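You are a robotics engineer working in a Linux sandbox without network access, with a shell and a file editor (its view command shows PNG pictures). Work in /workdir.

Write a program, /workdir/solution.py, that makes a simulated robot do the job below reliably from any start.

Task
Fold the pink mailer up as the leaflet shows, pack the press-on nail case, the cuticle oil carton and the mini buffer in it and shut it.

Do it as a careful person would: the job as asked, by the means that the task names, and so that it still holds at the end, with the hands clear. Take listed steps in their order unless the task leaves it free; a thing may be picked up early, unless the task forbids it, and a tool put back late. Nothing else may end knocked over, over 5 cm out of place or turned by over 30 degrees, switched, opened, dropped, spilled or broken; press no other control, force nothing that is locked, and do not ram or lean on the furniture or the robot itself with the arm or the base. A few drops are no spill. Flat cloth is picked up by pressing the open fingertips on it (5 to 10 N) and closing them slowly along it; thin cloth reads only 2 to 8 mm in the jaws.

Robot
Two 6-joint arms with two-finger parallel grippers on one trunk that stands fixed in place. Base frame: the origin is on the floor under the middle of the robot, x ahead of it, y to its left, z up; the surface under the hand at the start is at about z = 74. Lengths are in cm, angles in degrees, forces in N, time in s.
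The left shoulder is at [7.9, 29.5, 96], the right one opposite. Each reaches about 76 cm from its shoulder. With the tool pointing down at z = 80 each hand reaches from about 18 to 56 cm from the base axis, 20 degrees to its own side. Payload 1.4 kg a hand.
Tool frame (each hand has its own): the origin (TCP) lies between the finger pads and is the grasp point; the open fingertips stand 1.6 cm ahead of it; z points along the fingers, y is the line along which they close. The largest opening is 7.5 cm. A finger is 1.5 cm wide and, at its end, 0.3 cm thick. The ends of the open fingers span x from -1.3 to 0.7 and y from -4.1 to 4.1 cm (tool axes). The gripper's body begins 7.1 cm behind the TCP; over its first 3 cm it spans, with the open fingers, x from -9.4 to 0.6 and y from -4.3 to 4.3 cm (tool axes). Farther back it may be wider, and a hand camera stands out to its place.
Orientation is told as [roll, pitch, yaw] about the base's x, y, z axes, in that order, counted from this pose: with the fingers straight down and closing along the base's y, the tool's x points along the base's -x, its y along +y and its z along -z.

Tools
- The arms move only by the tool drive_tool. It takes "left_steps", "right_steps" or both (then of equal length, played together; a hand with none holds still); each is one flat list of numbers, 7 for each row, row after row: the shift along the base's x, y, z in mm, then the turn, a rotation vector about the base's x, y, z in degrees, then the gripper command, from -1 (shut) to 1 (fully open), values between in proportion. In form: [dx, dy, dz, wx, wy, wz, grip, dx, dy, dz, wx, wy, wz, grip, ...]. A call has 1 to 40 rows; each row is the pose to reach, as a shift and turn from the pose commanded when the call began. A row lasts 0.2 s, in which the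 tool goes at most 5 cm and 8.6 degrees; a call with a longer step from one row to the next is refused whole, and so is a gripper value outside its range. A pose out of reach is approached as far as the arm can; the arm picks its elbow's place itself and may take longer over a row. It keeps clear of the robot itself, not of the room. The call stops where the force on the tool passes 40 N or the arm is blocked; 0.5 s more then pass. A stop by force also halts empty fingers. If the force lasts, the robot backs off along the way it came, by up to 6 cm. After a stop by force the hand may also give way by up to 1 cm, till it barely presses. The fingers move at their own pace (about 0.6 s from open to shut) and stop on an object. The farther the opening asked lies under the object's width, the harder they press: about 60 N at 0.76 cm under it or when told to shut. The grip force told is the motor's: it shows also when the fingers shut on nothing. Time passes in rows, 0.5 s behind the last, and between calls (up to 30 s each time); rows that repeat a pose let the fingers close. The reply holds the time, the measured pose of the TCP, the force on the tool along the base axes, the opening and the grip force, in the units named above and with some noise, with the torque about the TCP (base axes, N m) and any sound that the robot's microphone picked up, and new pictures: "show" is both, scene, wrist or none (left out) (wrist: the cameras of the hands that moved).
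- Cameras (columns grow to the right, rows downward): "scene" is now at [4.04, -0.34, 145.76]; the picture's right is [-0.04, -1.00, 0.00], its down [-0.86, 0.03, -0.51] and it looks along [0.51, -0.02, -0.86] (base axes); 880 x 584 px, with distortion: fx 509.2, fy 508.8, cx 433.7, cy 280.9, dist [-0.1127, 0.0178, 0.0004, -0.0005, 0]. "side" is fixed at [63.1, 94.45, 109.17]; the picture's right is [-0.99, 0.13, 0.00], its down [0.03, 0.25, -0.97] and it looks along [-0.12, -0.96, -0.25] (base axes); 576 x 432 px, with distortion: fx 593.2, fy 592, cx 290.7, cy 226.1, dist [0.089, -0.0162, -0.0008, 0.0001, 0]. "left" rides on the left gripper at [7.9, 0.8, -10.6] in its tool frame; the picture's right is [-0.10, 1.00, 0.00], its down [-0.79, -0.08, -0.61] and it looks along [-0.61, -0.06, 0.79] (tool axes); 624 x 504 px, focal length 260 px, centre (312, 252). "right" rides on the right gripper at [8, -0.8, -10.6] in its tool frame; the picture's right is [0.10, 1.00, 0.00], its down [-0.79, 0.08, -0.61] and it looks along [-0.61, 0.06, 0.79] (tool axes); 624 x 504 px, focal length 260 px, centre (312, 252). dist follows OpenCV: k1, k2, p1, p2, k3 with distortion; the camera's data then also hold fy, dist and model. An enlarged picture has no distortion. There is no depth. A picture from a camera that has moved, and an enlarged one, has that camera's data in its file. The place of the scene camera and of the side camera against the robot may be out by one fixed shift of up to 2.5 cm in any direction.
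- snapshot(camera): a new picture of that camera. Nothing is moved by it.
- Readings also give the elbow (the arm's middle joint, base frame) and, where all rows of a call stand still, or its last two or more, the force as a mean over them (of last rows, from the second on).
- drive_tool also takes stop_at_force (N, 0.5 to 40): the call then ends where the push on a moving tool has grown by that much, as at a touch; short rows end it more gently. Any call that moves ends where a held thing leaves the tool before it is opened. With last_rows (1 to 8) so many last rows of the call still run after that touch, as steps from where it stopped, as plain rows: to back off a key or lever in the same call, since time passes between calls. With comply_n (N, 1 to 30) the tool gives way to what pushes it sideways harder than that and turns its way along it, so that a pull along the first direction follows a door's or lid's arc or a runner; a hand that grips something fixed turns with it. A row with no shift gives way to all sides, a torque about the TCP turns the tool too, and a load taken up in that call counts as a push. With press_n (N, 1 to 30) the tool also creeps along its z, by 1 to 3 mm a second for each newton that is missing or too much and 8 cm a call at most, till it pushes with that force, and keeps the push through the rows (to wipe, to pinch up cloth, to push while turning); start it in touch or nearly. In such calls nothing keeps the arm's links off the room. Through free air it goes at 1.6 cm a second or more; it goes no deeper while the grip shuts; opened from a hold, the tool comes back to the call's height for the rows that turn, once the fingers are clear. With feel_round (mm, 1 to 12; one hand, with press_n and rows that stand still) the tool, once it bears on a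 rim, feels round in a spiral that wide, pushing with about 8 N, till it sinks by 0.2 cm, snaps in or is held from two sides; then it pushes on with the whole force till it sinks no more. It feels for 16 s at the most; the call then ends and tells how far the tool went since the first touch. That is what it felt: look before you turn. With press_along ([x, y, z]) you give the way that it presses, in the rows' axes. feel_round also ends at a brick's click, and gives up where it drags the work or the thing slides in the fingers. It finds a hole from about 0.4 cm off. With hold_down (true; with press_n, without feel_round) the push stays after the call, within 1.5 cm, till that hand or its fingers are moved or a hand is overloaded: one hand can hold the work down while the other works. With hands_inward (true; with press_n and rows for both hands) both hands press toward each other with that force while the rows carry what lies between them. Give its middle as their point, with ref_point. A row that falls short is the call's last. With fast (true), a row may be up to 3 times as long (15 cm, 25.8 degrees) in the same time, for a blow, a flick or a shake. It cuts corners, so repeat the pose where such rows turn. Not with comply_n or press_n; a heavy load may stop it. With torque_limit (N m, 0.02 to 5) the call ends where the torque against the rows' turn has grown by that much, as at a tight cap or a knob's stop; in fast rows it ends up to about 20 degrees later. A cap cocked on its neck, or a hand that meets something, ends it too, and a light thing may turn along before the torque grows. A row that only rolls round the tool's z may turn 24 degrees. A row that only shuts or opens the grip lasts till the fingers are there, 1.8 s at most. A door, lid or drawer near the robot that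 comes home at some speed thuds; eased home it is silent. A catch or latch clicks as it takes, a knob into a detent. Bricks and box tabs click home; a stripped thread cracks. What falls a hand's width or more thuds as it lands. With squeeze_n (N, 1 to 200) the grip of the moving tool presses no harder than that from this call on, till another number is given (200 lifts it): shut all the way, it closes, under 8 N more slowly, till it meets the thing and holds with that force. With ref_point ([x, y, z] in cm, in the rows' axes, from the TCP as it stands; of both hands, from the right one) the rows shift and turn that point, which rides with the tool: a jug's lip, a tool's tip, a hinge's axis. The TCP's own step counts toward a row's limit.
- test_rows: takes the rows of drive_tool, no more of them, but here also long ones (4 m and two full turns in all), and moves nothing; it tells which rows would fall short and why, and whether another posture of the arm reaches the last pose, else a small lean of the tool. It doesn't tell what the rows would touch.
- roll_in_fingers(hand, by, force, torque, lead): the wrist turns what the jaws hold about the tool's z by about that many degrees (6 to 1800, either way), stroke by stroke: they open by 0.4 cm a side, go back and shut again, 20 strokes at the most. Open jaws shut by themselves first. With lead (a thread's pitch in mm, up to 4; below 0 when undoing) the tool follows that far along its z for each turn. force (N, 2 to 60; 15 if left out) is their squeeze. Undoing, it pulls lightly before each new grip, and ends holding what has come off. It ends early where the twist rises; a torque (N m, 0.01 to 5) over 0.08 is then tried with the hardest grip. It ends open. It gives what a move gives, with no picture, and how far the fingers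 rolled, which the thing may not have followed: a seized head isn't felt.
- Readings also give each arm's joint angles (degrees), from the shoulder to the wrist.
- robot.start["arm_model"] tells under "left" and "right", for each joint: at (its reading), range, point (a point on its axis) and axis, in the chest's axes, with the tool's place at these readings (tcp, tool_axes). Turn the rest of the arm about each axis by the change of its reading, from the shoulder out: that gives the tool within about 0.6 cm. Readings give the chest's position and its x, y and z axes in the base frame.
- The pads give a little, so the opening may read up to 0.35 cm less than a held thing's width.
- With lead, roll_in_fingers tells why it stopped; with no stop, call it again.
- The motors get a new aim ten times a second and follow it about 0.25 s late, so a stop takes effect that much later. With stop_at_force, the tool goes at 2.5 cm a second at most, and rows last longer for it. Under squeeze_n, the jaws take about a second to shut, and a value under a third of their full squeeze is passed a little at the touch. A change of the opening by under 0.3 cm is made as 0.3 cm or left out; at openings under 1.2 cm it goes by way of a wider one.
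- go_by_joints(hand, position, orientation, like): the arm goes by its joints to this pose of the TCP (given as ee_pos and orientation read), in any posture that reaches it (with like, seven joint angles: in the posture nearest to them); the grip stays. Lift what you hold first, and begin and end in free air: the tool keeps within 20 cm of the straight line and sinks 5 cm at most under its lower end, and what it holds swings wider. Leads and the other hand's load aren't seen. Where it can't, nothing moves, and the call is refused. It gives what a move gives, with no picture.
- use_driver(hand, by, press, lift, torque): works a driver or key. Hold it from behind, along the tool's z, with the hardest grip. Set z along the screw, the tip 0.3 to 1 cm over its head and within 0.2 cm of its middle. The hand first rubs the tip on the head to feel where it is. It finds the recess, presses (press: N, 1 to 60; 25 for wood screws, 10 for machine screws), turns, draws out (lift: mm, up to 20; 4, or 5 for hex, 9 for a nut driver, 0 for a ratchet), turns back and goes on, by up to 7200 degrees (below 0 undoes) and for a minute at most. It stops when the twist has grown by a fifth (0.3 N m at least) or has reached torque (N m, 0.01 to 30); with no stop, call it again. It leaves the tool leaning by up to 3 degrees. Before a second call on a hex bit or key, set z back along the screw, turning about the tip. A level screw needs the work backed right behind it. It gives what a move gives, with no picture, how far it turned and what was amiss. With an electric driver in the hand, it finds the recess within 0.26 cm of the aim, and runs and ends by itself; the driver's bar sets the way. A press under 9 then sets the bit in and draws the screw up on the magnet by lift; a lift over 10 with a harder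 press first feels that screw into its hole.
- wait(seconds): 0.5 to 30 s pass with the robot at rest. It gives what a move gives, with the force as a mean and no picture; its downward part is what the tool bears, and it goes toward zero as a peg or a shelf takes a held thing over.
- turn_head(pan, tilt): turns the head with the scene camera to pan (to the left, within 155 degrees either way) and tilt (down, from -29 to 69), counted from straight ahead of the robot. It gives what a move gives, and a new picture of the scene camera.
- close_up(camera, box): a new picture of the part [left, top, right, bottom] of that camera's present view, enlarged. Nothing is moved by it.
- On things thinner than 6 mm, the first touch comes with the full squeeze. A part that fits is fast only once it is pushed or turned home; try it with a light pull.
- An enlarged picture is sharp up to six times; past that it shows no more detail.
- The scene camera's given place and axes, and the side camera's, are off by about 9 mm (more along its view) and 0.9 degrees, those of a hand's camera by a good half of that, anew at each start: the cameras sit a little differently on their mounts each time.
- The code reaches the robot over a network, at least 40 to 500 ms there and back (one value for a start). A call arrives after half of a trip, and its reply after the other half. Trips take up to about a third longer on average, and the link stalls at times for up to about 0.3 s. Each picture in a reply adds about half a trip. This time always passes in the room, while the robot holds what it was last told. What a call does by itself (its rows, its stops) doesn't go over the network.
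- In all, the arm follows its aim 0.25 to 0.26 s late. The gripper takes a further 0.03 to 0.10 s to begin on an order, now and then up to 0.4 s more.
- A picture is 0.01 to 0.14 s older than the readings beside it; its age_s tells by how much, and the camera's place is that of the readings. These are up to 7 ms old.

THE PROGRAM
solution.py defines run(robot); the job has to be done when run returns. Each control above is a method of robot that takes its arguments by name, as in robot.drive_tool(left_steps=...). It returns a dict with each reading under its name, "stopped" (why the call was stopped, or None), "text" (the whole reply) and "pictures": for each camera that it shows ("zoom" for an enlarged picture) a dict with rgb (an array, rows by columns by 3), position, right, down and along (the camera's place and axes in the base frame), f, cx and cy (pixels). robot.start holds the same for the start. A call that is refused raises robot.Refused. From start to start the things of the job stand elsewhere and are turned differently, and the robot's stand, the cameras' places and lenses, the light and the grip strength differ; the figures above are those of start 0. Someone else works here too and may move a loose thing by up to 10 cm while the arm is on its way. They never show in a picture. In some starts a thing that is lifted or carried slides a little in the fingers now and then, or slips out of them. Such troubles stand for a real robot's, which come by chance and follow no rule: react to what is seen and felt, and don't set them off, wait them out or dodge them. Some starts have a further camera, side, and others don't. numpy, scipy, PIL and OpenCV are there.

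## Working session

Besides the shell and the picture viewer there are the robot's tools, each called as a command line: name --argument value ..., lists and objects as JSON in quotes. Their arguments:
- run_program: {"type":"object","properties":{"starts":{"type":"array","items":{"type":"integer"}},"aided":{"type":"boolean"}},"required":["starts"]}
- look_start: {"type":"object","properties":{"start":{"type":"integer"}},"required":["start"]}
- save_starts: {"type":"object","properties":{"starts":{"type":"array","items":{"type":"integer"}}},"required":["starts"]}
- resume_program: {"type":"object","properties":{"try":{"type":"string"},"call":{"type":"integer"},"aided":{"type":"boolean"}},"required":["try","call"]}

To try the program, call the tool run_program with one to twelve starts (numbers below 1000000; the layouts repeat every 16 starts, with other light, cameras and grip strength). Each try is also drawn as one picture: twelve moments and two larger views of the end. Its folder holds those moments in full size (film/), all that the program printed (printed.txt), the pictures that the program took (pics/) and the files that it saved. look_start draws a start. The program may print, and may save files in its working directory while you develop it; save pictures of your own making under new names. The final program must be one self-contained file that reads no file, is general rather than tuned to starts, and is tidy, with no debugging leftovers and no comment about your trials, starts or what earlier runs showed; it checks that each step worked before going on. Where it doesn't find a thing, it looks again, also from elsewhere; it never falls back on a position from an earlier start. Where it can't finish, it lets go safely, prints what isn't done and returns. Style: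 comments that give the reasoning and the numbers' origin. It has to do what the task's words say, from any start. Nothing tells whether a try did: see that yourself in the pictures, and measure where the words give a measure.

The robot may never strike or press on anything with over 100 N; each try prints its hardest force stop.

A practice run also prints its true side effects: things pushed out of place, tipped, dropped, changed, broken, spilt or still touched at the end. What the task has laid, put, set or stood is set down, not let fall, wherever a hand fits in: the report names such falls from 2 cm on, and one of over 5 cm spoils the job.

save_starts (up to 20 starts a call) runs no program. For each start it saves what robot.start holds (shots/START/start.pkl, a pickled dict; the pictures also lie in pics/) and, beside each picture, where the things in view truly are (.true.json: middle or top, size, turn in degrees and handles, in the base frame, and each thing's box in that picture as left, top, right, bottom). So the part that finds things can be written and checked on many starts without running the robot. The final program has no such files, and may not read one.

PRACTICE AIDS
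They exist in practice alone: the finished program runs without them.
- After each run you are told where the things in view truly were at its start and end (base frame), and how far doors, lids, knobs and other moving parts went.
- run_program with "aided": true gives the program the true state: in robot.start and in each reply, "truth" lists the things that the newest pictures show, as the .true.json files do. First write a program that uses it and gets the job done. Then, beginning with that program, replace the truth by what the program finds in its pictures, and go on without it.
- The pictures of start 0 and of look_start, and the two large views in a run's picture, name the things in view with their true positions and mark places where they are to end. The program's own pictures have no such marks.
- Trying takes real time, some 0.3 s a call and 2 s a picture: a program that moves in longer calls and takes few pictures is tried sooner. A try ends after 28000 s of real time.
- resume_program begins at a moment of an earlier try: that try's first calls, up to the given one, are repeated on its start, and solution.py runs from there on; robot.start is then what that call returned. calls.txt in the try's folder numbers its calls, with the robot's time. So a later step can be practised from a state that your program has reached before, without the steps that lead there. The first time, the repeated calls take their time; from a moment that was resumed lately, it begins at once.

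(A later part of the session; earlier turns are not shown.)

```bash
cd /workdir/src; W=190 ./tt 125_start25 666 686; ./lg 125_start25 569 760 | grep -v "grip\|SLIDE" | cut -c1-170; ./lg 125_start16 713 990 | grep -v "grip\|SLIDE" | cut -c1-170
```

```text
666 r [0.4 2.7 13.1] lag[-0.3 1.2 0.7] p[-0 -2 -4] F[5 1 2] o3.41
667 r [0.4 0.7 12] lag[-0.3 1.1 0.9] p[0 -1 -4] F[5 4 0] o3.41
668 r [0.3 -0.8 10.5] lag[-0.3 0.8 0.8] p[-0 -1 -3] F[5 5 1] o3.41
669 r [0.3 -1.2 10.1] lag[-0.3 0.1 0.2] p[-0 -1 -3] F[4 8 2] o3.43
670 r [0.3 -1.8 9] lag[-0.3 -0.3 -0.1] p[-0 -1 -3] F[4 6 4] o3.94
671 r [0.3 -2.4 7.5] lag[-0.3 -0.3 0.1] p[-0 -0 -3] F[5 6 4] o4.27
672 r [0.3 -2.7 8.2] lag[-0.3 -0.6 0] p[-0 -1 -3] F[-4 -4 3] o4.82
673 r [0.2 -2.4 10.3] lag[-0.2 -1.1 -1] p[0 -1 -3] F[1 -2 12] o4.97
674 r [-1.4 -2.7 11.7] lag[1.3 -0.9 -2.4] p[-0 -1 -4] F[3 2 14] o5.11
675 r [-4.5 -3.6 12.1] lag[4.2 0.9 -4.9] p[0 -0 -7] F[8 0 22] o3.12
676 r [-4.4 -4.8 10.6] lag[4.1 2 -3.9] p[0 0 -9] F[3 -1 17] o3.1
677 r [-4.3 -2.9 9.7] lag[4 -1 -3.1] p[0 0 -10] F[-2 3 16] o1.87
678 r [-4.5 -2.3 10.5] lag[4.3 -1.5 -3.9] F[-5 1 11] o1.54
679 r [-5 -0.6 12.5] lag[0.5 -1.6 -1.9] F[2 1 4] o0.36
680 r [-5 -0.2 12.7] lag[0.1 -0.4 -0.1] F[-2 -0 -1] o0.36
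681 r [-5 -0.2 12.7] lag[0.1 -0.4 -0.2] F[0 1 -2] o7.49
682 r [-0.1 -2.3 16.9] lag[-0.3 -0.1 0.5] F[-1 1 -3] o7.49
683 r [0.3 -2 19.1] lag[-0.3 -0.3 0.8] F[-1 1 -5] o7.49
684 r [11.8 37.7 37.4] lag[0.1 0.2 0] F[-1 -1 -4] o7.49
569 look r 0.1 
569 look_in buffer[5.3 1.3 0.3]-88 true[5.4 1.3 0.3]-90 t0 True
== 569 set the wings square 2148s
572 look l 0.6 front~90/89 
581 stock {y=-14.3 yaw=-89}
581 PLAN refold 1.8 l| r
583 look r 0.5 front~90/89 
588 look l 1.3 lid~-63/-65 wingL~79/74 {TILT 4}
589-594 follow wingL 136/139 [-2.9 -4.3 2] {wingL=139 TILT 5}
599 measure l 0.2 lid~-65/-66 wingL~77/75 {lid=-66 wingL=75 TILT 6}
== 599 set the wings square 2255s
599 PLAN refold 1.8 l| r
601 look l 0.2 lid~-66/-66 wingL~79/75 {TILT 6}
602-607 follow wingL 136/136 [-4.9 -7 4.9] {wingL=136 TILT 5}
612 measure l 0.3 lid~-67/-66 wingL~83/82 {wingL=82 TILT 5}
== 612 bend the tuck flap 2299s
617 look r 0.1 front~90/91 
627 stock {x=40.0 y=-6.4 yaw=-162}
627 PLAN carry 1.5 r| l
629 look l 0.6 front~90/90 
636 look r 1.1 lid~-64/-66 tuck~0/0 {y=-5.7 TILT 2}
649 measure r 0.8 lid~-55/-55 tuck~71/70 wingR~87/87 wingL~80/82 {lid=-55 tuck=70 TILT 1}
== 649 shut the lid 2432s
649 PLAN tuck_in 2.5 r| l
651 look r 0.3 lid~-53/-55 tuck~71/70 {TILT 1}
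654-659 follow tuck 136/138 [1.1 3.6 5.9] {back=91 lid=-48 tuck=138}
665 measure r 0.2 lid~-14/-17 {lid=-17 tuck=144 x=38.8}
Trying to shut the lid: the lid did not go down.
686 stock lid~28/17 tuck~81/65 wingL~82/89 {back=89 lid=17 tuck=65 wingR=89 wingL=89 x=42.3 y=-4.9 yaw=-125}
== 686 shut the lid 2598s
686 PLAN tuck_in 2.5 r [0 23.6] z[-0.3 0.2 -1] x[1 0 -0.3]
688 look r 0.4 lid~28/28 tuck~80/80 wingL~82/89 {lid=28 tuck=80}
691-695 follow tuck 136/106 [-1.3 -1.4 3] {lid=46 tuck=106 x=44.3 y=-6.6 yaw=-120}
698 measure r 1.8 lid~37/47 tuck~124/106 wingL~82/89 d[-2.1 1.7]-4
Trying to shut the lid: the jaws did not get far enough over the fold.
707 stock lid~44/43 tuck~90/99 {lid=43 tuck=99}
== 707 shut the lid 2653s
707 PLAN tuck_in 2.5 r [0 23.6] z[-0.3 0.2 -1] x[1 0 -0.3]
709 look r 0.3 lid~43/43 tuck~93/99 
711-716 follow tuck 136/107 [-0.4 -1.6 3.9] {lid=55 tuck=107 x=47.0 y=-7.8}
719 measure r 1.3 lid~65/55 tuck~117/107 
736 stock lid~50/48 tuck~97/99 {lid=48 tuck=99 x=45.9}
== 736 shut the lid 2739s
736 PLAN tuck_in 2.5 r [0 23.6] z[-0.3 0.2 -1] x[1 0 -0.3]
738 look r 0.3 lid~50/48 tuck~94/99 
741-746 follow tuck 136/106 [-0.5 -1.5 3.9] {lid=58 tuck=106 x=48.3 y=-9.0 yaw=-117}
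749 measure r 2.8 lid~56/58 tuck~136/106 
Trying to shut the lid: the jaws did not get far enough over the fold.
758 stock lid~50/48 tuck~92/99 {lid=48 tuck=99}
== 758 shut the lid 2800s
758 PLAN tuck_in 2.5 r [0 23.6] z[-0.3 0.2 -1] x[1 0 -0.3]
760 look r 0.2 lid~49/48 tuck~93/99 
713 goods tray[-38.8 25.6 0]10
== 713 bend the tuck flap 2614s
715 look r 0.9 front~90/89 
725 stock {x=37.7 y=-8.2 yaw=180}
727 look l 0.1 front~90/89 
737 stock {x=39.8 yaw=-180}
737 PLAN carry 1.1 r| l
739 look l 0.4 front~90/89 
746 look r 1.3 lid~-60/-62 tuck~0/1 {yaw=179 TILT 3}
>> 753 right the arm would meet the other arm; short by 0.4 cm and 4.0 degrees)
Trying to bend the tuck flap: the right hand fell short: the arm would meet the other arm.
770 stock lid~-58/-58 tuck~75/73 {lid=-58 tuck=73 wingR=70 yaw=-179}
== 770 shut the lid 2818s
772 look l 0.5 front~90/89 
781 stock {lid=-61 y=-3.5 yaw=-172}
781 PLAN tuck_in 1.3 r| l
783 look l 0.3 front~90/89 
790 look r 1.8 lid~-58/-61 tuck~70/73 {TILT 5}
793-798 follow tuck 136/139 [-0.5 4.2 6] {lid=-53 tuck=139 TILT 3}
804 measure r 1.9 lid~-10/-10 {lid=-10}
Trying to shut the lid: the lid did not go down.
825 stock lid~9/5 tuck~108/104 {lid=5 tuck=104 wingR=75 topR=95 innerR=85 x=42.0 y=8.1}
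== 825 shut the lid 3056s
825 PLAN tuck_in 2.5 l [0 23.6] z[-0.3 0.2 -1] x[1 0 -0.3]
827 look l 0.5 lid~0/5 tuck~103/104 
830-834 follow tuck 136/142 [-4.4 5.2 3.1] {lid=3 tuck=142}
837 measure l 0.5 lid~0/4 
Trying to shut the lid: the lid did not go down.
858 stock lid~-9/-9 tuck~97/85 {lid=-9 tuck=85 x=40.1 y=18.8 yaw=-169}
== 858 shut the lid 3160s
860 look l 0.2 front~90/90 tuck~96/85 
870 stock lid~0/-7 {lid=-7 y=-4.1 yaw=-160}
870 PLAN tuck_in 2.5 r [0 23.6] z[-0.5 0.1 -0.9] x[0.9 0.1 -0.5]
872 look r 0.7 lid~0/-7 tuck~85/85 
875-879 follow tuck 135/141 [-0 1.1 4.4] {lid=-2 tuck=141}
882 measure r 0.6 lid~0/-0 {tuck=150}
>> 893 stopped in row 3 (right hand): the force on the tool passed its limit at 67 N (the readings are from after the stop); the commanded pose is now
Trying to shut the lid: the right hand stopped: stopped in row 3 (right hand): the force on the tool passed its limit at 67 N (the readings are from a
902 stock lid~0/-19 tuck~83/85 {lid=-19 tuck=85 wingR=72 x=39.1 y=-3.4 yaw=-115}
== 902 shut the lid 3290s
902 PLAN tuck_in 2.5 r [0 23.6] z[-0.5 0.1 -0.9] x[0.9 0.1 -0.5]
904 look r 0.3 lid~-8/-9 tuck~85/85 {lid=-9}
907-911 follow tuck 136/144 [-2.7 4.5 4] {lid=-3 tuck=144 TILT 1}
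914 measure r 0.1 lid~0/-2 {tuck=148}
>> 923 stopped in row 3 (right hand): the held thing left the tool; the commanded pose is now the measured one
>> 930 heard: thud
Trying to shut the lid: the mailer does not look as it should.
While getting clear: the mailer does not look as it should.
While getting clear: the mailer does not look as it should.
While getting clear: the mailer does not look as it should.
The mailer is folded, packed and shut.
```

```bash
cd /workdir/src; cat e_see.py
```

```text
# ---------------------------------------------------------------- seeing the mailer

def edge_samples(pitch=0.7):
    """Points along the blank's cut edges and creases: panel's number, place, direction, and the way that a cut faces."""
    rows = []
    for k, (name, (parent, crease, out, outline)) in enumerate(PANELS.items()):
        for a, b in zip(vec(outline), np.roll(outline, -1, 0)):
            def along(point, way):
                return abs((a - point) @ way) + abs((b - point) @ way) < 0.02
            if not any(child[0] == name and along(*child[1:3]) for child in PANELS.values()):
                n, facing = max(1, round(norm(b - a) / pitch)), unit(b - a)[::-1] * (-1, 1)
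                facing *= 0 if parent and along(crease, out) else np.sign((a - np.mean(outline, 0)) @ facing)
                rows += [(k, *(a + (b - a) * (i + .5) / n), *unit(b - a), *facing) for i in range(n)]
    return vec(rows)


def carried_by(name):
    return {name}.union(*[carried_by(child) for child, panel in PANELS.items() if panel[0] == name])


SAMPLES = edge_samples()
MOVES_WITH = {name: np.isin(SAMPLES[:, 0], [list(PANELS).index(n) for n in carried_by(name)]) for name in PANELS}


def card_depth(mailer, eye, X):
    """Where the rays from the eye through X first meet card, as a share of the way to X (inf: nowhere)."""
    first = np.full(len(X), np.inf)
    for name, (N, offset) in SIDES.items():
        R, t = mailer.frame(name)
        start, rays = (eye - t) @ R, (X - eye) @ R
        k = (np.sign(start[2]) * CARD / 2 - start[2]) / (rays[:, 2] + 1e-9)
        hit = (k > 0) & ((start[:2] + k[:, None] * rays[:, :2]) @ N > offset).all(1)
        first = np.where(hit, np.minimum(first, k), first)
    return first


def colours(rgb, blur=0.9):
    """Pinkness, yellowness and lightness. As logarithms they change by a mere constant with light and colour cast."""
    r, g, b = np.moveaxis(np.log(cv2.GaussianBlur(rgb.astype(np.float32), (0, 0), blur) + 12), -1, 0)
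    return r + b - 2 * g, r - b, (r + g + b) / 3


# The model's edges as a camera sees them: number of the sample, place, pixel, normal in the picture (off the card),
# whether it is on the outline, how wide its cut face looks in cm, and its share where several lie on one spot.
Edges = namedtuple('Edges', 'i X px N rim cut share')


class View:
    """A picture made ready for fitting. turn (about the pivot) and shift put its camera's place right."""

    def __init__(self, picture, pivot=None, balls=()):
        self.given, self.rgb = picture, picture['rgb']
        self.pivot = picture['position'] if pivot is None else pivot
        self.turn, self.shift = np.eye(3), np.zeros(3)
        self.pink, self.yellow, self.light = colours(self.rgb)
        self.red, self.blind = (self.pink + self.yellow) / 2, np.zeros_like(self.pink)
        ring = np.outer(cos(np.arange(0, 360, 30)), picture['right']) + np.outer(sin(np.arange(0, 360, 30)), picture['down'])
        for X, r in balls:
            ray = X - picture['position']
            if ray @ picture['along'] > max(0.45 * norm(ray), r):
                cv2.fillConvexPoly(self.blind, np.int32(project(picture, X + 1.15 * r * ring)), 1)

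    @property
    def camera(self):
        return {**self.given, 'position': self.pivot + self.turn @ (self.given['position'] - self.pivot) + self.shift,
                **{k: self.turn @ self.given[k] for k in ('right', 'down', 'along')}}

    def scale(self, X):
        """Pixels to the centimetre."""
        cam = self.camera
        return cam['f'] / np.median((X - cam['position']) @ cam['along'])

    def edges(self, mailer):
        cam = self.camera
        eye, (X, T, out) = cam['position'], np.zeros((3, len(SAMPLES), 3))
        for k, name in enumerate(PANELS):
            (R, t), i = mailer.frame(name), SAMPLES[:, 0] == k
            X[i] = t + SAMPLES[i, 1:3] @ R[:, :2].T + R[:, 2] * np.sign((eye - t) @ R[:, 2]) * CARD / 2
            T[i], out[i] = SAMPLES[i, 3:5] @ R[:, :2].T, SAMPLES[i, 5:7] @ R[:, :2].T
        px = project(cam, X)
        i = np.flatnonzero((unit(X - eye) @ cam['along'] > 0.45) & (px > 4).all(1) & (px + 5 < self.pink.shape[::-1]).all(1))
        X, T, px, cut = X[i], T[i], px[i], CARD * dot(out[i], unit(eye - X[i])).clip(0)
        side = unit(np.cross(X - eye, T))
        here, one, other = card_depth(mailer, eye, np.r_[X, X + side * .45, X - side * .45]).reshape(3, -1)
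        seen = (here > 1 - 0.35 / norm(X - eye)) & (np.isfinite(np.minimum(one, other)) | (cut > 0.2))
        side *= np.where(np.isinf(one) == np.isinf(other), np.sign(dot(side, out[i]) + 1e-9), np.where(np.isinf(one), 1, -1))[:, None]
        N = unit((project(cam, X + T * .1) - px)[:, ::-1] * (-1, 1))
        N *= np.sign(dot(project(cam, X + side * .1) - px, N))[:, None]
        rays = unit(X - eye)[seen]
        crowd = np.maximum(1 - np.sqrt(np.abs(2 - 2 * rays @ rays.T)) * norm(X - eye)[seen] / 0.5, 0).sum(0)
        return Edges(*(a[seen] for a in (i, X, px, N, np.isinf(one) != np.isinf(other), cut)), 1 / crowd)

    def evidence(self, edges, reach):
        """How much like each edge the picture looks (0 to 1; nan: hidden) up to reach cm beside it, and the pixels to a step."""
        scale, (px, N, cut) = self.scale(edges.X), (a[:, None] for a in (edges.px, edges.N, edges.cut))
        step = max(0.6, 0.06 * scale)
        n, k = int(reach * scale / step) + 1, round(max(0.27 * scale, 3) / step)
        offsets = np.arange(-n - k, n + k + 1)[:, None] * step

        def profile(image, by=0.0, slides=(-.7, 0, .7), border=cv2.BORDER_REPLICATE):
            lines = [px + N * (offsets + by) + N[..., ::-1] * (-s * k * step, s * k * step) for s in slides]
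            return np.mean([cv2.remap(image, np.float32(m), None, cv2.INTER_LINEAR, borderMode=border, borderValue=1) for m in lines], 0)

        def change(values, by):
            return values[:, k - by:len(offsets) - k - by] - values[:, k + by:len(offsets) - k + by]

        def likeness(strength):
            return strength.clip(0) ** 2 / (1 + strength ** 2)
        pink, light, red = profile(self.pink), profile(self.light), profile(self.red, cut[..., None] * scale / 2)
        # The outline is where the pink ends; an edge in front of other card is a step or a dark line in the lightness.
        furrow = (light[:, :-2 * k] + light[:, 2 * k:]) / 2 - light[:, k:-k]
        line = np.maximum(np.abs(change(light, 1)) / .16, furrow / .08) * (np.abs(change(pink, k)) < .25)
        border = np.where(edges.rim[:, None], likeness(change(pink, k // 2) / .09), 0.6 * likeness(line))
        # A cut face is white and black, and so less red than card or wood on either side.
        band, trust = likeness((np.minimum(red[:, :-2 * k], red[:, 2 * k:]) - red[:, k:-k]) / np.where(edges.rim[:, None], .03, .05)), np.clip(cut * scale - 1, 0, 1)
        both = border + trust * np.where(edges.rim[:, None], .3, .8) * (band - border)
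        return np.where(profile(self.blind, 0, (0,), cv2.BORDER_CONSTANT)[:, k:-k] < .01, both, np.nan), step


def best_offsets(J, likeness, share, prior, wide, rng):
    """The changes z (in units of their spread) that bring the edges, which move by J z, onto what looks like them."""
    n, rows, z = likeness.shape[1] // 2, np.arange(len(J)), np.zeros(J.shape[1])
    cover = np.eye(len(z))
    for blur in (6, 5, 4, 3, 2.5, 2) if wide else ():
        soft = cv2.GaussianBlur(cv2.dilate(np.float32(likeness), np.ones((1, int(blur) * 2 - 1))), (31, 1), blur / 1.5)
        soft, Z = np.pad(soft, ((0, 0), (1, 1)), constant_values=.1), rng.multivariate_normal(z, cover, 1500)
        score = soft[rows, np.clip(np.rint(Z @ J.T) + n + 1, 0, 2 * n + 2).astype(int)] @ share - 1.5 * dot(Z + prior, Z + prior)
        best = Z[np.argsort(-score)[:60]]
        z, cover = best.mean(0), np.cov(best.T) * 1.3 + 1e-4 * np.eye(len(z))
    offsets = np.arange(-n, n + 1)
    for width in np.geomspace(min(6, n / 2.5), 1.5, 8):
        near = np.exp(-.5 * ((offsets - (J @ z)[:, None]) / width) ** 2)
        pull = near * likeness ** 2
        aim = pull @ offsets / (pull.sum(1) + 1e-9)
        weight = share * pull.sum(1) / (pull.sum(1) + 0.05 * near.sum(1) + 1e-9) / (4 * max(width, 2) ** 2)
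        H = J.T @ (J * weight[:, None]) + np.eye(len(z))
        z = np.linalg.solve(H, J.T @ (weight * aim) - prior)
    return z


def fit(view, mailer, turn=0, shift=0, place=0, yaw=0, reach=2.5, **creases):
    """Fit the camera, the base and the creases to a picture; the arguments tell how unsure each is.

    Gives the mailer, and the share of its outline that was found.
    """
    spread = vec([turn] * 3 + [shift] * 3 + [place] * 2 + [yaw] + list(creases.values())) + 1e-3
    total, rng = 0 * spread, np.random.default_rng(0)
    for search in (reach, 1.0, 0.4):
        i, X, px, N, rim, _, share = edges = view.edges(mailer)
        if len(i) < 12:
            return mailer, 0.0
        cam, (likeness, step) = view.camera, view.evidence(edges, search)
        G = np.stack([dot(project(cam, X + e * .05) - px, N) / .05 for e in np.eye(3)], 1) / step

        def about(point):
            return np.radians(np.cross(X - point, G))
        J = [-about(view.pivot + view.shift), -G, G[:, :2], about(mailer.centre)[:, 2:]]
        for name in creases:
            point, out, up = mailer.crease(name)
            J.append((about(point) @ np.cross(out, up) * MOVES_WITH[name][i])[:, None])
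        J = np.hstack(J) * spread
        z = best_offsets(J, np.nan_to_num(likeness, nan=.1), share, total / spread, search > 1.5, rng)
        d = z * spread
        total += d
        view.turn, view.shift = spin(d[:3]) @ view.turn, view.shift + d[3:6]
        mailer = mailer.moved(mailer.centre[:2] + d[6:8], mailer.yaw + d[8])
        mailer = mailer.but(**{name: mailer.angle[name] + a for name, a in zip(creases, d[9:])})
    n = likeness.shape[1] // 2
    found = likeness[np.arange(len(i)), np.clip(np.rint(J @ z) + n, 0, 2 * n).astype(int)][rim]
    return mailer, share[rim] @ (found > .4) / max(share[rim] @ np.isfinite(found), 10)


def agreement(view, mailer, within=0.15):
    """Each edge sample that the picture bears out, within so many cm, counts for the model; each other one against it."""
    edges = view.edges(mailer)
    if not len(edges.i):
        return 0.0
    return np.nansum(edges.share * (view.evidence(edges, within)[0].max(1) - np.where(edges.rim | (edges.cut > 0.15), .4, .2)))


def likely_angles(mailer, name, spread, step):
    low, high = {'lid': (-90, 92), 'win': (-15, 125), 'tuc': (-15, 172), 'fea': (-45, 115), 'bea': (-45, 115)}.get(name[:3], (0, 96))
    return np.unique(np.clip(mailer.angle[name] + np.arange(-4 * spread, 4 * spread + 1, step), low, high))


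def with_angles(mailer, angles):
    """The two creases of a side wall's narrow top bend alike."""
    return mailer.but(**{twin: angle for name, angle in angles for twin in (name, name.replace('inner', 'top'))})


def scan(views, mailer, **creases):
    """Try one or two creases at all angles that they may have, for a bend that failed leaves them far from the expected ones."""
    def merit(state):
        return (sum(agreement(view, state, 0.15 * len(creases) ** 2) for view in views)
                - sum(abs(state.angle[name] - mailer.angle[name]) / spread for name, spread in creases.items()))
    choices = product(*(likely_angles(mailer, name, spread, 4 * len(creases)) for name, spread in creases.items()))
    return max((with_angles(mailer, zip(creases, choice)) for choice in choices), key=merit)


def doubts(mailer, spread, **creases):
    """How unsure the creases are: some by name, and all that are neither flat nor held square, for these shift in handling."""
    return {**{name: spread for name, angle in mailer.angle.items() if angle % 90 and not name.startswith('top')}, **creases}


def refine(views, mailer, **creases):
    """Scan the creases: first those in doubt that hang on each other together, then each by itself."""
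    for pair in (('back', 'lid'), ('lid', 'tuck'), ('outerL', 'innerL'), ('outerR', 'innerR')):
        if all(name in creases for name in pair):
            mailer = scan(views, mailer, **{name: creases[name] for name in pair})
            mailer = fit(views[-1], mailer, reach=1, **dict.fromkeys(pair, 5))[0]
    for name, spread in doubts(mailer, 6, **creases).items():
        if name in creases or name not in ('back', 'lid'):
            mailer = scan(views, mailer, **{name: spread})
    return mailer


def mount_error(picture, p, R, opening):
    """The shift of a hand's camera (tool axes) that puts the open fingertips where it shows them; None if unclear."""
    tips, found = p + vec([(0.6, s * (opening / 2 + .15), TIP) for s in (-1, 1)]) @ R.T, []
    red = cv2.GaussianBlur(picture['rgb'][..., 0].astype(np.float32), (0, 0), 0.7)
    for x, y in np.int32(project(picture, tips)):
        window = red[y - 30:y + 45, x - 30:x + 30]
        ground, finger = np.median(window[:8]), np.percentile(window, 5)
        dark = cv2.morphologyEx(np.uint8(window < .55 * finger + .45 * ground), cv2.MORPH_OPEN, np.ones((3, 3)))
        n, labels = cv2.connectedComponents(dark)
        rows, columns = np.nonzero(labels == 1 + np.argmax(np.bincount(labels[-1], minlength=n + 1)[1:]))
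        if ground < 1.7 * finger + 10 or len(rows) < 100 or rows.min() < 3 or (rows <= rows.min() + 3).sum() > 45:
            return None
        found.append((x - 30 + columns[rows <= rows.min() + 2].mean(), y - 30.5 + rows.min()))
    best = least_squares(lambda d: (project({**picture, 'position': picture['position'] + R @ d}, tips) - found).ravel(), np.zeros(3))
    return best.x if np.abs(best.fun).max() < 2.5 and norm(best.x) < 2 else None
```

```bash
cd /workdir/src; ./lg 125_start17 292 | grep -v "grip" | cut -c1-170; ./lg 125_start26 368 490 | grep -v grip | cut -c1-170
```

```text
292 stock back~62/61 lid~-50/-48 {back=61 lid=-48 wingR=89}
== 292 raise the front wall 1345s
292 PLAN sweep_over 0.7 l| r
294 look r 0.2 back~63/61 lid~-50/-48 
309-316 follow front 100/35 [6.8 -13 0.2] {front=35 back=56 lid=-52 x=37.0 y=-16.0 yaw=-170}
321 measure l 2.3 front~34/35 back~63/56 fearR~0/0 fearL~0/0 d[-1.2 1.2]9
== 321 raise the front wall 1463s
323 SLIDE [35.8 -14.8 -161.1] [34 -18 -110] [10.6 18.5] wingR
326 look r 1.4 wingR~89/89 d[-1.1 1.3]9
336 stock {lid=-49 wingR=86 x=33.3 y=-17.4 yaw=-118}
336 SLIDE [33.3 -17.5 -117.4] [34 -18 -110] [10.6 18.5] wingR
338 look r 0.2 wingR~89/86 
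348 stock {yaw=-111}
348 PLAN sweep_over 0.9 l| r
356 look l 1.0 front~35/35 
360-375 follow front 154/154 [-6.5 -13.1 20.5] {front=154 fearR=-54 fearL=-51 yaw=-114}
380 measure l 0.5 front~90/88 fearR~-23/-25 fearL~-25/-24 {front=88 fearR=-25 fearL=-24}
== 380 turn the ears in 1661s
382 SLIDE [33.7 -17.8 -113.4] [40 -15 -80] [-6.5 -8.6] front
385 look l 0.7 front~90/88 
394 stock {front=83 back=54 lid=-52 x=39.3 y=-14.5 yaw=-82}
394 PLAN swing_in 2.4 r| l
396 look l 0.3 front~84/83 
403 look r 0.5 front~86/85 fearR~-24/-25 
404-414 follow fearR 167/172 [3 5.8 -2.7] {fearR=172}
418 measure r 0.4 fearR~92/92 {fearR=92}
== 418 turn the ears in 1832s
418 PLAN swing_in 1.4 r| l
420 look r 0.4 back~55/54 bearR~0/-1 
421-431 follow back 61/99 bearR 100/12 [10.9 -4.7 0] {front=89 back=99 bearR=12 wingR=109 yaw=-79 TILT 4}
435 measure r 0.3 back~60/61 bearR~0/3 {front=86 back=61 bearR=3 wingR=89}
== 435 turn the ears in 1916s
435 PLAN swing_in 1.2 r| l
437 look r 0.2 back~62/61 bearR~0/3 
438-446 follow back 71/100 bearR 87/12 [9.1 0.6 -2] {front=92 back=100 bearR=12 wingR=104 TILT 7}
450 measure r 0.2 back~60/61 bearR~0/3 {front=86 back=61 bearR=3 wingR=89}
== 450 turn the ears in 1997s
453 SLIDE [39.1 -14.3 -79.1] [40 -15 -80] [6.5 -8.6] front
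456 look r 0.5 front~87/86 
466 stock 
466 PLAN swing_in 1.5 r| l
468 look l 0.5 front~87/85 
475 look r 0.6 back~60/59 bearR~0/3 {back=59}
476-484 follow back 69/100 bearR 87/13 [6 8.2 0.5] {front=90 back=100 bearR=13 wingR=102 TILT 4}
488 measure r 0.6 back~60/61 bearR~0/4 {front=86 back=61 bearR=4 wingR=89 yaw=-82}
== 488 turn the ears in 2154s
488 PLAN swing_in 1.3 r| l
490 look r 0.2 back~62/61 bearR~0/4 
491-499 follow back 72/101 bearR 85/13 [8.5 8 -0.7] {front=91 back=101 bearR=13 wingR=102 TILT 4}
503 measure r 0.2 back~60/61 bearR~0/4 {front=87 back=61 bearR=4 wingR=89 x=38.5}
== 503 turn the ears in 2215s
503 PLAN swing_in 1.3 r| l
505 look r 0.2 back~62/61 bearR~0/4 
506-514 follow back 72/101 bearR 86/14 [8 8 -1] {front=92 back=101 bearR=14 wingR=101 TILT 5}
518 measure r 0.2 back~60/61 bearR~0/5 {front=88 back=61 bearR=5 wingR=89}
534 stock fearR~78/91 
Not done: turn the ears in, roll the side walls in, pack the press-on nail case, pack the cuticle oil carton, pack the mini buffer, put the tray back,
368 measure r 0.1 front~48/48 fearR~0/0 fearL~0/-0 {front=48}
== 368 raise the front wall 1581s
368 PLAN sweep_over 1.6 r| l
377 look r 0.2 front~48/48 
381-391 follow front 154/150 [5.9 -8.9 15.5] {front=150 fearR=-40 fearL=-40 yaw=-72}
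396 measure r 0.2 front~86/84 fearR~-25/-19 fearL~-21/-20 {front=84 fearR=-19 fearL=-20}
== 396 turn the ears in 1658s
398 SLIDE [38.7 -15.2 -71.4] [40 -12 -80] [6.5 -8.6] front
401 look r 0.6 front~86/84 
411 stock {lid=-58 x=39.5 y=-12.6 yaw=-80}
411 PLAN swing_in 1.1 r| l
413 look l 0.6 front~85/84 
420 look r 0.5 front~89/86 fearR~-20/-19 {front=86}
421-431 follow fearR 170/172 [1.5 8.1 -2.3] {fearR=172}
435 measure r 0.2 fearR~79/93 {fearR=93}
== 435 turn the ears in 1796s
435 PLAN swing_in 1.0 r| l
437 look r 0.5 back~54/54 fearR~80/93 bearR~0/-1 
438-447 follow back 63/95 bearR 87/28 [9.8 -1.3 -0.2] {front=92 back=95 bearR=28 TILT 5}
451 measure r 0.3 back~61/64 bearR~12/11 {front=87 back=64 bearR=11}
== 451 turn the ears in 1858s
451 PLAN swing_in 0.9 r| l
453 look r 0.2 back~63/64 bearR~11/11 
454-463 follow back 58/54 bearR 170/165 [0.8 -9.1 0.3] {back=54 bearR=165}
467 measure r 0.2 back~52/54 bearR~86/86 {bearR=86}
== 467 turn the ears in 1913s
467 PLAN swing_in 1.7 l| r
473 look r 0.0 front~88/85 back~52/63 d[-2.8 -5.9]10 {front=85 back=63 lid=-54 fearL=-18 x=42.2 y=-7.0 yaw=-89 TILT 23}
Trying to turn the ears in: the right hand does not see the mailer where it was.
While getting clear: the mailer does not look as it should.
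While getting clear: the mailer does not look as it should.
While getting clear: the mailer does not look as it should.
== 486 turn the ears in 1991s
486 PLAN swing_in 1.7 l| r
488 look r 0.0 front~88/85 back~52/63 d[-2.8 -5.9]10 {TILT 23}
Trying to turn the ears in: the right hand does not see the mailer where it was.
While getting clear: the mailer does not look as it should.
While getting clear: the mailer does not look as it should.
While getting clear: the mailer does not look as it should.
```

```bash
cd /workdir/src; W=190 ./tt 125_start26 466 476; for s in 16 17 18 22 24 25 26 27 28 30 31; do echo "#$s"; grep -E "PLAN swing_in|follow.*bear" /workdir/runs/125_start$s/log.txt | grep -B1 "follow.*bear" | grep -v "^--" | sed -E 's/PLAN swing_in//; s/\|.*//; s/\{.*//' | paste - - | cut -c1-170; done
```

```text
468 l [-4.6 -6.2 1.7] lag[0.4 0.1 0.6] F[-6 -4 2] o3.01
469 l [-8.1 -5.8 6.6] lag[-0.3 -0.4 -0] F[6 2 -2] o3.01
470 l [-57.3 10.1 37.1] lag[0 -0.2 0.3] F[1 0 -4] o7.5
472 r [8.2 -6.4 8.7] lag[-0.2 -0 -0] F[-0 6 0] o4.46
474 r [8.2 -6.4 8.7] lag[-0.2 -0 -0] F[-0 6 -1] o4.46
475 r [8.4 -6.4 8.7] lag[-0.2 -0 -0] F[-1 5 -1] o4.46
476 r [8.6 -6.3 8.7] lag[-0.1 0 -0] F[-1 5 -0] o4.46
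#16
146-155 follow back 140/137 lid -116/-119 wingR 94/93 [-2.9 5.4 6.4] 	308  1.8 r [13.5 8.8 0] z[-0.2 0.2 -1] x[-0 -1 -0.2] 
311-322 follow back 48/47 bearR 170/172 [4.9 -8.2 2.1] 	354  1.7 l [-13.5 8.8 0] z[0.5 -0 -0.9] x[0.8 -0.5 0.4] 
357-368 follow back 42/44 bearL 170/172 [-4.2 -8.4 4.1] 	392-402 follow outerL 87/90 topL 57/43 innerL 13/8 [1.2 1.3 5.6] 
#17
274-283 follow back 140/136 lid -116/-106 wingR 80/81 [-1.8 3.6 6.2] 	418  1.4 r [13.5 8.8 0] z[0.2 -0 -1] x[-1 0 -0.2] 
421-431 follow back 61/99 bearR 100/12 [10.9 -4.7 0] 	435  1.2 r [13.5 8.8 0] z[0.2 -0 -1] x[-1 0 -0.2] 
438-446 follow back 71/100 bearR 87/12 [9.1 0.6 -2] 	466  1.5 r [13.5 8.8 0] z[0.2 -0 -1] x[-1 0 -0.2] 
476-484 follow back 69/100 bearR 87/13 [6 8.2 0.5] 	488  1.3 r [13.5 8.8 0] z[0.2 -0 -1] x[-1 0 -0.2] 
491-499 follow back 72/101 bearR 85/13 [8.5 8 -0.7] 	503  1.3 r [13.5 8.8 0] z[0.2 -0 -1] x[-1 0 -0.2] 
506-514 follow back 72/101 bearR 86/14 [8 8 -1] 	
#18
125-134 follow back 140/138 lid -116/-118 wingR 80/80 [0.1 8.3 4.7] 	245  2.4 r [13.5 8.8 0] z[-0.2 0 -1] x[-1 0 0.2] 
248-259 follow back 48/49 bearR 170/172 [0.6 -7.9 2.6] 	291  2.5 l [-13.5 8.8 0] z[0.2 0.2 -1] x[0 -1 -0.2] 
294-305 follow back 47/45 bearL 167/172 [-11 -9.6 2.8] 	324-335 follow outerL 87/90 topL 57/58 innerL 13/14 [3 4.1 3.7] 
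#22
139-149 follow back 140/146 lid -116/-126 wingR 80/79 [1.6 6.2 13.2] 	179-187 follow front 100/102 [-0.4 -11.5 1.4] 
263  2.4 r [13.5 8.8 0] z[-0.2 -0.2 -1] x[-1 0 0.2] 	266-276 follow back 53/55 bearR 170/172 [2.3 -8.4 2.3] 
309  2.5 l [-13.5 8.8 0] z[0.5 0.5 -0.7] x[0.5 -0.8 -0.2] 	312-323 follow back 50/44 bearL 170/172 [-5.5 -9.4 4.4] 
346-357 follow outerL 87/92 topL 57/45 innerL 13/13 [3.5 6.9 4] 	360-365 follow outerL 90/89 topL 99/98 innerL 52/56 [-0.2 0.9 5.1] 
#24
160-170 follow back 140/147 lid -116/-124 wingR 80/79 [1.7 3.8 14.1] 	397  1.3 r [13.5 8.8 0] z[0.2 -0.2 -1] x[-1 -0 -0.2] 
407-418 follow back 55/59 bearR 170/162 [2.9 -7.2 0.7] 	450  2.5 l [-13.5 8.8 0] z[0.3 0.3 -0.9] x[0.1 -0.9 -0.3] 
453-463 follow back 53/50 bearL 170/172 [-6.6 -8.2 1.5] 	487-498 follow outerL 87/93 topL 57/28 innerL 13/14 [1.9 4.1 4.4] 
501-507 follow outerL 90/90 topL 99/59 innerL 52/97 [-3.4 -0.6 4.6] 	533-536 follow outerL 90/88 [-7.8 -3.2 7.9] 
539-542 follow topL 52/30 [-0 -1.9 5.7] 	568-571 follow outerL 90/87 [-7.6 -4.4 9.1] 
574-577 follow topL 52/32 [-0.1 -2 5.6] 	604-607 follow outerL 90/91 [-7.9 -4.9 7.9] 
610-613 follow topL 56/41 [-2.8 -4.3 8.7] 	640-643 follow outerL 90/90 [-7.5 -3.6 7.4] 
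646-649 follow topL 53/34 [2.5 -1.4 7.6] 	
#25
159-169 follow back 140/140 lid -116/-116 wingR 80/81 [-1.6 5.6 8.2] 	295  2.5 r [13.5 8.8 0] z[0 0 -1] x[-1 0 0] 
298-309 follow back 49/51 bearR 170/172 [0.2 -8.8 2.8] 	341  2.5 l [-13.5 8.8 0] z[0.3 0.3 -0.9] x[0.1 -0.9 -0.3] 
344-355 follow back 47/43 bearL 169/172 [-10.6 -8.4 3.9] 	394-399 follow outerL 90/89 topL 99/98 innerL 52/59 [-0.8 -0.3 3.6] 
#26
186-197 follow back 140/138 lid -116/-116 wingR 80/83 [4.5 6.2 7.1] 	435  1.0 r [13.5 8.8 0] z[0 0 -1] x[-1 0 0] 
438-447 follow back 63/95 bearR 87/28 [9.8 -1.3 -0.2] 	451  0.9 r [13.5 8.8 0] z[0 0 -1] x[-1 0 0] 
454-463 follow back 58/54 bearR 170/165 [0.8 -9.1 0.3] 	
#27
143-152 follow back 140/140 lid -116/-121 wingR 80/79 [-0.1 7.3 9.1] 	217-231 follow front 151/149 [-2.2 -14.4 21.1] 
262  2.2 r [13.5 8.8 0] z[-0.3 0.3 -0.9] x[-0.1 -0.9 -0.3] 	275-286 follow back 52/51 bearR 169/172 [5.2 -4.4 2.4] 
331  2.5 l [-13.5 8.8 0] z[0.3 0.3 -0.9] x[0.1 -0.9 -0.3] 	341-352 follow back 48/45 bearL 170/172 [-6.6 -8.7 2.1] 
374-387 follow outerL 87/91 topL 57/36 innerL 13/7 [3.1 5.9 4.5] 	390-395 follow outerL 90/89 topL 99/98 innerL 52/56 [0.5 0.6 4.6] 
#28
161-170 follow back 140/137 lid -116/-120 wingR 80/80 [-1.4 5.4 7.5] 	299  1.3 r [13.5 8.8 0] z[0.2 -0 -1] x[-1 0 -0.2] 
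302-314 follow back 47/47 bearR 169/172 [5.1 -8.7 1.2] 	350  2.4 l [-13.5 8.8 0] z[0.3 0.3 -0.9] x[0.1 -0.9 -0.3] 
353-366 follow back 42/35 bearL 167/172 [-8.6 -8.2 4.6] 	386-396 follow outerL 87/90 topL 57/54 innerL 13/13 [5.3 5 3.8] 
399-404 follow outerL 90/89 topL 99/98 innerL 52/57 [0.6 0.3 5.4] 	
#30
133-142 follow back 138/136 lid -115/-118 wingR 80/81 [-0.6 10.2 3.6] 	251  2.2 r [13.5 8.8 0] z[-0.2 0 -1] x[-1 0 0.2] 
254-265 follow back 47/49 bearR 170/170 [-1.3 -7.8 2.1] 	299  2.5 l [-13.5 8.8 0] z[0.3 0.3 -0.9] x[0.1 -0.9 -0.3] 
302-315 follow back 45/44 bearL 169/172 [-10.2 -6.9 3.3] 	337-348 follow outerL 88/90 topL 58/67 innerL 13/12 [8.1 3.4 2.6] 
351-357 follow outerL 90/89 topL 99/98 innerL 52/56 [-1.4 -1.1 3.4] 	
#31
193-202 follow back 140/140 lid -116/-119 wingR 80/81 [-0.2 7.2 9.3] 	356  1.0 r [13.5 8.8 0] z[0 0 -1] x[-1 0 0] 
359-370 follow back 47/48 bearR 170/172 [1.4 -8.8 2.2] 	440  2.3 l [-13.5 8.8 45] z[0.5 -0 -0.9] x[0.9 -0.3 0.5] 
443-453 follow back 58/45 bearL 170/164 [-4.9 -7.8 3.4] 	476-488 follow outerL 87/90 topL 57/51 innerL 13/10 [0.7 3.4 3] 
```

```bash
cd /workdir/runs/125_start26; ls pics/*.png | awk -F/ '{print $2}' | awk -F_ '$1>485 && $1<520' | tr '\n' ' '; cat /workdir/src/b_arm.py
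```

```text
488_right.png 491_zoom.png 492_right.png 494_right.png 504_right.png 507_zoom.png 508_right.png 515_right.png # ---------------------------------------------------------------- the arms

# Link lengths and joint ranges as robot.start['arm_model'] gives them; the left arm mirrors the right.
MIRROR = {'right': 1, 'left': -1}
FOOT = {'right': vec(6, -30, 96), 'left': vec(6, 30, 96)}
UPPER_ARM, FOREARM, FOREARM_BEND, WRIST = 26.4, 25.22, 13.76, 7.39
TCP_FROM_WRIST, CAMERA = vec(4.39, 0, 16.63), vec(8, 0, -10.6)
RANGES = vec([(-148, 173), (-88, 118), (2, 175), (-88, 88), (2, 178), (-118, 118)])
STIFFNESS = vec(75, 75, 78, 12, 13, 12)  # N m a radian: the joints' torque over their lag while the hand presses
TIP = 1.6
WIDE = 7.5


def arm_plane(azimuth):
    """The way out from the shoulder, and the way across the arm's plane."""
    out = np.stack([cos(azimuth), sin(azimuth), 0 * azimuth], -1)
    return out, np.cross(UP, out)


def dipped(out, deg):
    return out * cos(deg)[..., None] - UP * sin(deg)[..., None]


def ik(hand, P, R, bias=0.0):
    """Joint angles for TCP poses, the degrees that their biased readings have left to the nearest limit, and shoulder, elbow and wrist joints."""
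    wrist = P - R @ TCP_FROM_WRIST
    azimuth = atan2(wrist[..., 1] - FOOT[hand][1], wrist[..., 0] - FOOT[hand][0])
    out, across = arm_plane(azimuth)
    x, z = R[..., 0], R[..., 2]
    pitch = atan2(-z[..., 2], dot(z, out))
    swing = np.degrees(np.arcsin(np.clip(dot(z, across), -1, 1)))
    shoulder, knuckle = FOOT[hand] + 2 * out, wrist - WRIST * dipped(out, pitch)
    span = norm(knuckle - shoulder)

    def angle_between(a, b, opposite):
        return np.degrees(np.arccos(np.clip((a * a + b * b - opposite ** 2) / (2 * a * b), -1, 1)))
    q2 = 90 - atan2((knuckle - shoulder)[..., 2], dot(knuckle - shoulder, out)) - angle_between(UPPER_ARM, span, FOREARM)
    q3 = 180 - angle_between(UPPER_ARM, FOREARM, span) + FOREARM_BEND
    x0, m = -dipped(out, pitch - 90), MIRROR[hand]
    q = np.stack([m * azimuth, q2, q3, pitch - q2 - q3 + 90, 90 - m * swing, m * atan2(dot(np.cross(x0, x), z), dot(x0, x))], -1)
    # A straight elbow is a limit too: a centimetre of reach left counts as 8 degrees.
    margin = np.minimum(np.minimum(q - bias - RANGES[:, 0], RANGES[:, 1] + bias - q).min(-1), 8 * (UPPER_ARM + FOREARM - span))
    return q, margin, (shoulder, shoulder + UPPER_ARM * dipped(out, q2 - 90), knuckle, wrist)


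def fk(hand, q):
    m = MIRROR[hand]
    out, across = arm_plane(m * q[..., 0])
    forearm = q[..., 1] + q[..., 2] - 90
    pitch, swing, roll = forearm + q[..., 3], (m * (90 - q[..., 4]))[..., None], m * q[..., 5:]
    wrist = (FOOT[hand] + 2 * out + UPPER_ARM * dipped(out, q[..., 1] - 90)
             + FOREARM * dipped(out, forearm - FOREARM_BEND) + WRIST * dipped(out, pitch))
    z, x0 = dipped(out, pitch) * cos(swing) + across * sin(swing), -dipped(out, pitch - 90)
    R = axes(z, x0 * cos(roll) + np.cross(z, x0) * sin(roll))
    return wrist + R @ TCP_FROM_WRIST, R


def levers(hand, q):
    """How far the fingertips move for a turn of each joint, in metres a radian."""
    P, R = fk(hand, q[..., None, :] + 0.1 * np.eye(7, 6))
    tips = P + TIP * R[..., 2]
    return (tips[..., :6, :] - tips[..., 6:, :]) / 100 / np.radians(0.1)


def slopes(hand, q):
    """The TCP's shift and turn for a degree of each joint."""
    P, R = fk(hand, q + 0.1 * np.eye(7, 6))
    return np.c_[P[:6] - P[6], rotvec(R[:6] @ R[6].T)].T / 0.1


def give(hand, q, push):
    """By how many degrees the joints yield when the fingertips push with a force."""
    return np.degrees(dot(levers(hand, q), push[..., None, :]) / STIFFNESS)


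def compliance(hand, q):
    """By how many cm the fingertips lag behind their aim for each newton that they push with."""
    L = levers(hand, q)
    return 100 * L.T / STIFFNESS @ L + 0.01 * np.eye(3)


def hand_balls():
    """Balls that fill a hand, as the pictures show it: x, y, z, radius, and the side to which each opens."""
    # A finger is a plate that widens at 45 degrees away from the camera, toward its 'heel', and thickens to 2.4 cm.
    # Along its rim the balls lie so close that no card fits between them.
    plate = [(.4, 1.4), (.35, .6), (.25, -.35), (.15, -1.45), (0, -2.9), (-.4, -4.9),
             (-.45, 1.4), (-.95, .85), (-1.5, .2), (-2.15, -.55), (-2.85, -1.35), (-3.55, -2.3), (-4.6, -3.5), (-6.4, -4.7), (-8.6, -5.4),
             (-1.7, -2.4), (-2.6, -4.4)]
    radii = np.interp([-z for _, z in plate], (-1.6, 1.2, 5.5), (.18, .38, 1.2))
    balls = [(x, s * r, z, r, s) for (x, z), r in zip(plate, radii) for s in (-1, 1)]
    fingers = len(balls)
    balls += [(x, y, -7.5, 1.4, 0) for x in (-.7, -3.3, -5.9, -8.5) for y in (-3, -1, 1, 3)]
    balls += [(-4.4, 0, z, 3, 0) for z in (-10.5, -13, -15.5, -18)]
    balls += [(8.5, 0, -12, 2.3, 0), (5, 0, -12.4, .9, 0), (3, 0, -12.4, .9, 0), (1, 0, -12.4, .9, 0)]
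    return vec(balls), fingers


BALLS, FINGER_BALLS = hand_balls()


def body(hand, P, R, opening):
    """Middles and radii of balls that fill hand and arm, and the degrees left to the joints' limits."""
    _, margin, (shoulder, elbow, knuckle, wrist) = ik(hand, P, R)
    local = BALLS[:, :3] + (np.asarray(opening)[..., None] * BALLS[:, 4] / 2)[..., None] * vec(0, 1, 0)
    back = unit(np.cross(wrist - knuckle, np.cross(UP, wrist - FOOT[hand])))
    arm = [wrist + 5.5 * back, knuckle + 4 * back] + [knuckle + (elbow - knuckle) * k for k in np.linspace(0, 1, 6)]
    arm.append((shoulder + elbow) / 2)
    X = np.concatenate([P[..., None, :] + local @ np.swapaxes(R, -1, -2), np.stack(arm, -2)], -2)
    return X, np.r_[BALLS[:, 3], 3.8, 3.4, 4.2, 4.2, 4.4, 4.6, 5, 5.5, 5.5], margin


def fingertip(R, opening, toward):
    """From the TCP to the end of the gripping face of the finger that is farther toward a direction."""
    return R[..., 2] * TIP + R[..., 1] * (np.sign(dot(R[..., 1], toward)) * opening / 2)[..., None]


def corner_drop(R):
    """How far the lower corner of a leaning finger's 1.2 cm wide end lies under its middle."""
    return 0.6 * np.abs(R[..., 2, 0])[..., None] * UP
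```

```bash
cd /workdir/src; ./lg 125_start22 366 490 | grep -v "grip" | cut -c1-190; W=190 ./tt 125_start22 388 408
```

```text
>> 369 heard: click, click
379 stock front~90/88 back~90/90 fearR~101/74 outerL~90/90 {fearR=74 bearR=89 topL=80 innerL=99 yaw=-96}
== 379 roll the side walls in 1456s
379 PLAN roll_over 1.5 r| l
381 look l 0.2 fearR~101/74 outerL~90/90 
389 measure r 1.3 fearR~67/74 bearR~100/89 {TILT 2}
394-404 follow outerR 87/2 topR 57/32 innerR 13/-1 [-1.2 -1.3 2.7] {outerR=2 topR=32 x=38.0 TILT 1}
406 measure r 1.3 bearR~100/89 outerR~0/2 topR~13/32 innerR~14/-1 {TILT 1}
Trying to roll the side walls in: the outer wall did not rise.
422 stock front~90/88 back~90/90 outerR~0/3 topR~15/31 innerR~15/-1 
== 422 roll the side walls in 1599s
422 PLAN swing_in 2.0 r| l
424 look l 0.4 topR~15/31 innerR~17/-1 outerL~90/90 
431 look r 0.4 front~90/88 fearR~76/74 topR~15/31 innerR~19/-1 {topL=83 TILT 1}
432-437 follow fearR 167/172 [1 6.6 -1.7] {fearR=172}
441 measure r 0.3 fearR~94/94 topR~19/31 innerR~19/-1 {fearR=94}
441 PLAN roll_over 1.5 r| l
444 measure r 0.5 fearR~96/94 bearR~90/89 topR~17/31 innerR~19/-1 
450-459 follow outerR 88/72 topR 58/76 innerR 13/9 [-0.4 -1 3.9] {outerR=72 topR=76 innerR=9}
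461 measure r 1.1 outerR~70/72 topR~46/76 innerR~44/9 
>> 465 stopped in row 5 (right hand): the force on the tool passed its limit at 40 N (the readings are from after the stop); the commanded pose is now
Trying to roll the side walls in: the right hand stopped: stopped in row 5 (right hand): the force on the tool passed its limit at 40 N (the readings 
>> 477 left the arm can't take that pose from this posture; short by 0.9 cm and 0.0 degree
While getting clear: the mailer does not look as it should.
While getting clear: the mailer does not look as it should.
While getting clear: the mailer does not look as it should.
== 485 roll the side walls in 1830s
485 PLAN roll_over 1.5 r| l
487 look l 0.0 outerR~70/46 innerR~44/57 outerL~90/90 d[-5.6 5]-6 {front=91 lid=-69 outerR=46 topR=42 innerR=57 innerL=96 x=43.3 y=-20.8 yaw=-91 TILT 
Trying to roll the side walls in: the left hand does not see the mailer where it was.
While getting clear: the mailer does not look as it should.
While getting clear: the mailer does not look as it should.
While getting clear: the mailer does not look as it should.
390 r [24.5 0.3 0.9] lag[0.1 0.2 -0.1] F[0 0 3] o0.0
391 l [-9.6 -0 3] lag[-0.3 0.1 0.1] p[0 0 -5] F[5 4 4] o0.85
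392 r [22 0.3 1] lag[0.1 0.2 -0.1] p[-0 0 1] F[2 -0 2] o0.0
393 r [22.2 0.6 0.9] lag[0 0.1 -0.1] p[-0 0 1] F[-2 -4 2] o0.0
394 l [-9.3 -0.3 2.8] lag[-0.2 0.4 0.2] p[0 0 -10] F[-4 -4 10] o0.85
395 r [21.6 0.6 2.5] lag[-0.6 -0.1 0.1] p[-1 -0 1] F[7 3 -3] o0.0
396 r [20.5 0.6 4.2] lag[-0.4 -0.2 -0.2] p[-3 0 2] F[6 3 -2] o0.0
397 r [18.8 0.5 5.8] lag[0.2 -0.2 -0.1] p[-4 0 1] F[5 5 -1] o0.0
398 r [16.6 -0.1 7] lag[0.6 -0.2 0] p[-4 0 -0] F[5 5 -1] o0.0
399 r [14.6 -1.1 8.3] lag[0.6 0.3 0.1] p[-3 -0 -1] F[3 6 -2] o0.0
400 r [12.3 -2 8.8] lag[0.4 0.8 0.3] p[-1 -1 -0] F[1 0 -5] o0.0
401 r [10.4 -1.6 9.2] lag[-0.1 0.2 0.2] p[0 1 -2] F[2 -6 -0] o0.0
402 r [10 -1.7 9.1] lag[-0.1 -0 -0.1] p[0 -0 2] F[1 -0 3] o3.3
403 r [10.4 -2.2 8] lag[-0.2 0.2 0.2] F[-1 -1 3] o7.45
407 r [11.1 -1.5 9] lag[-0.2 0 0.3] F[-1 1 3] o7.45
408 r [11.2 -1.6 8.7] lag[-0.1 0.1 0.3] F[-0 -2 2] o7.45
```

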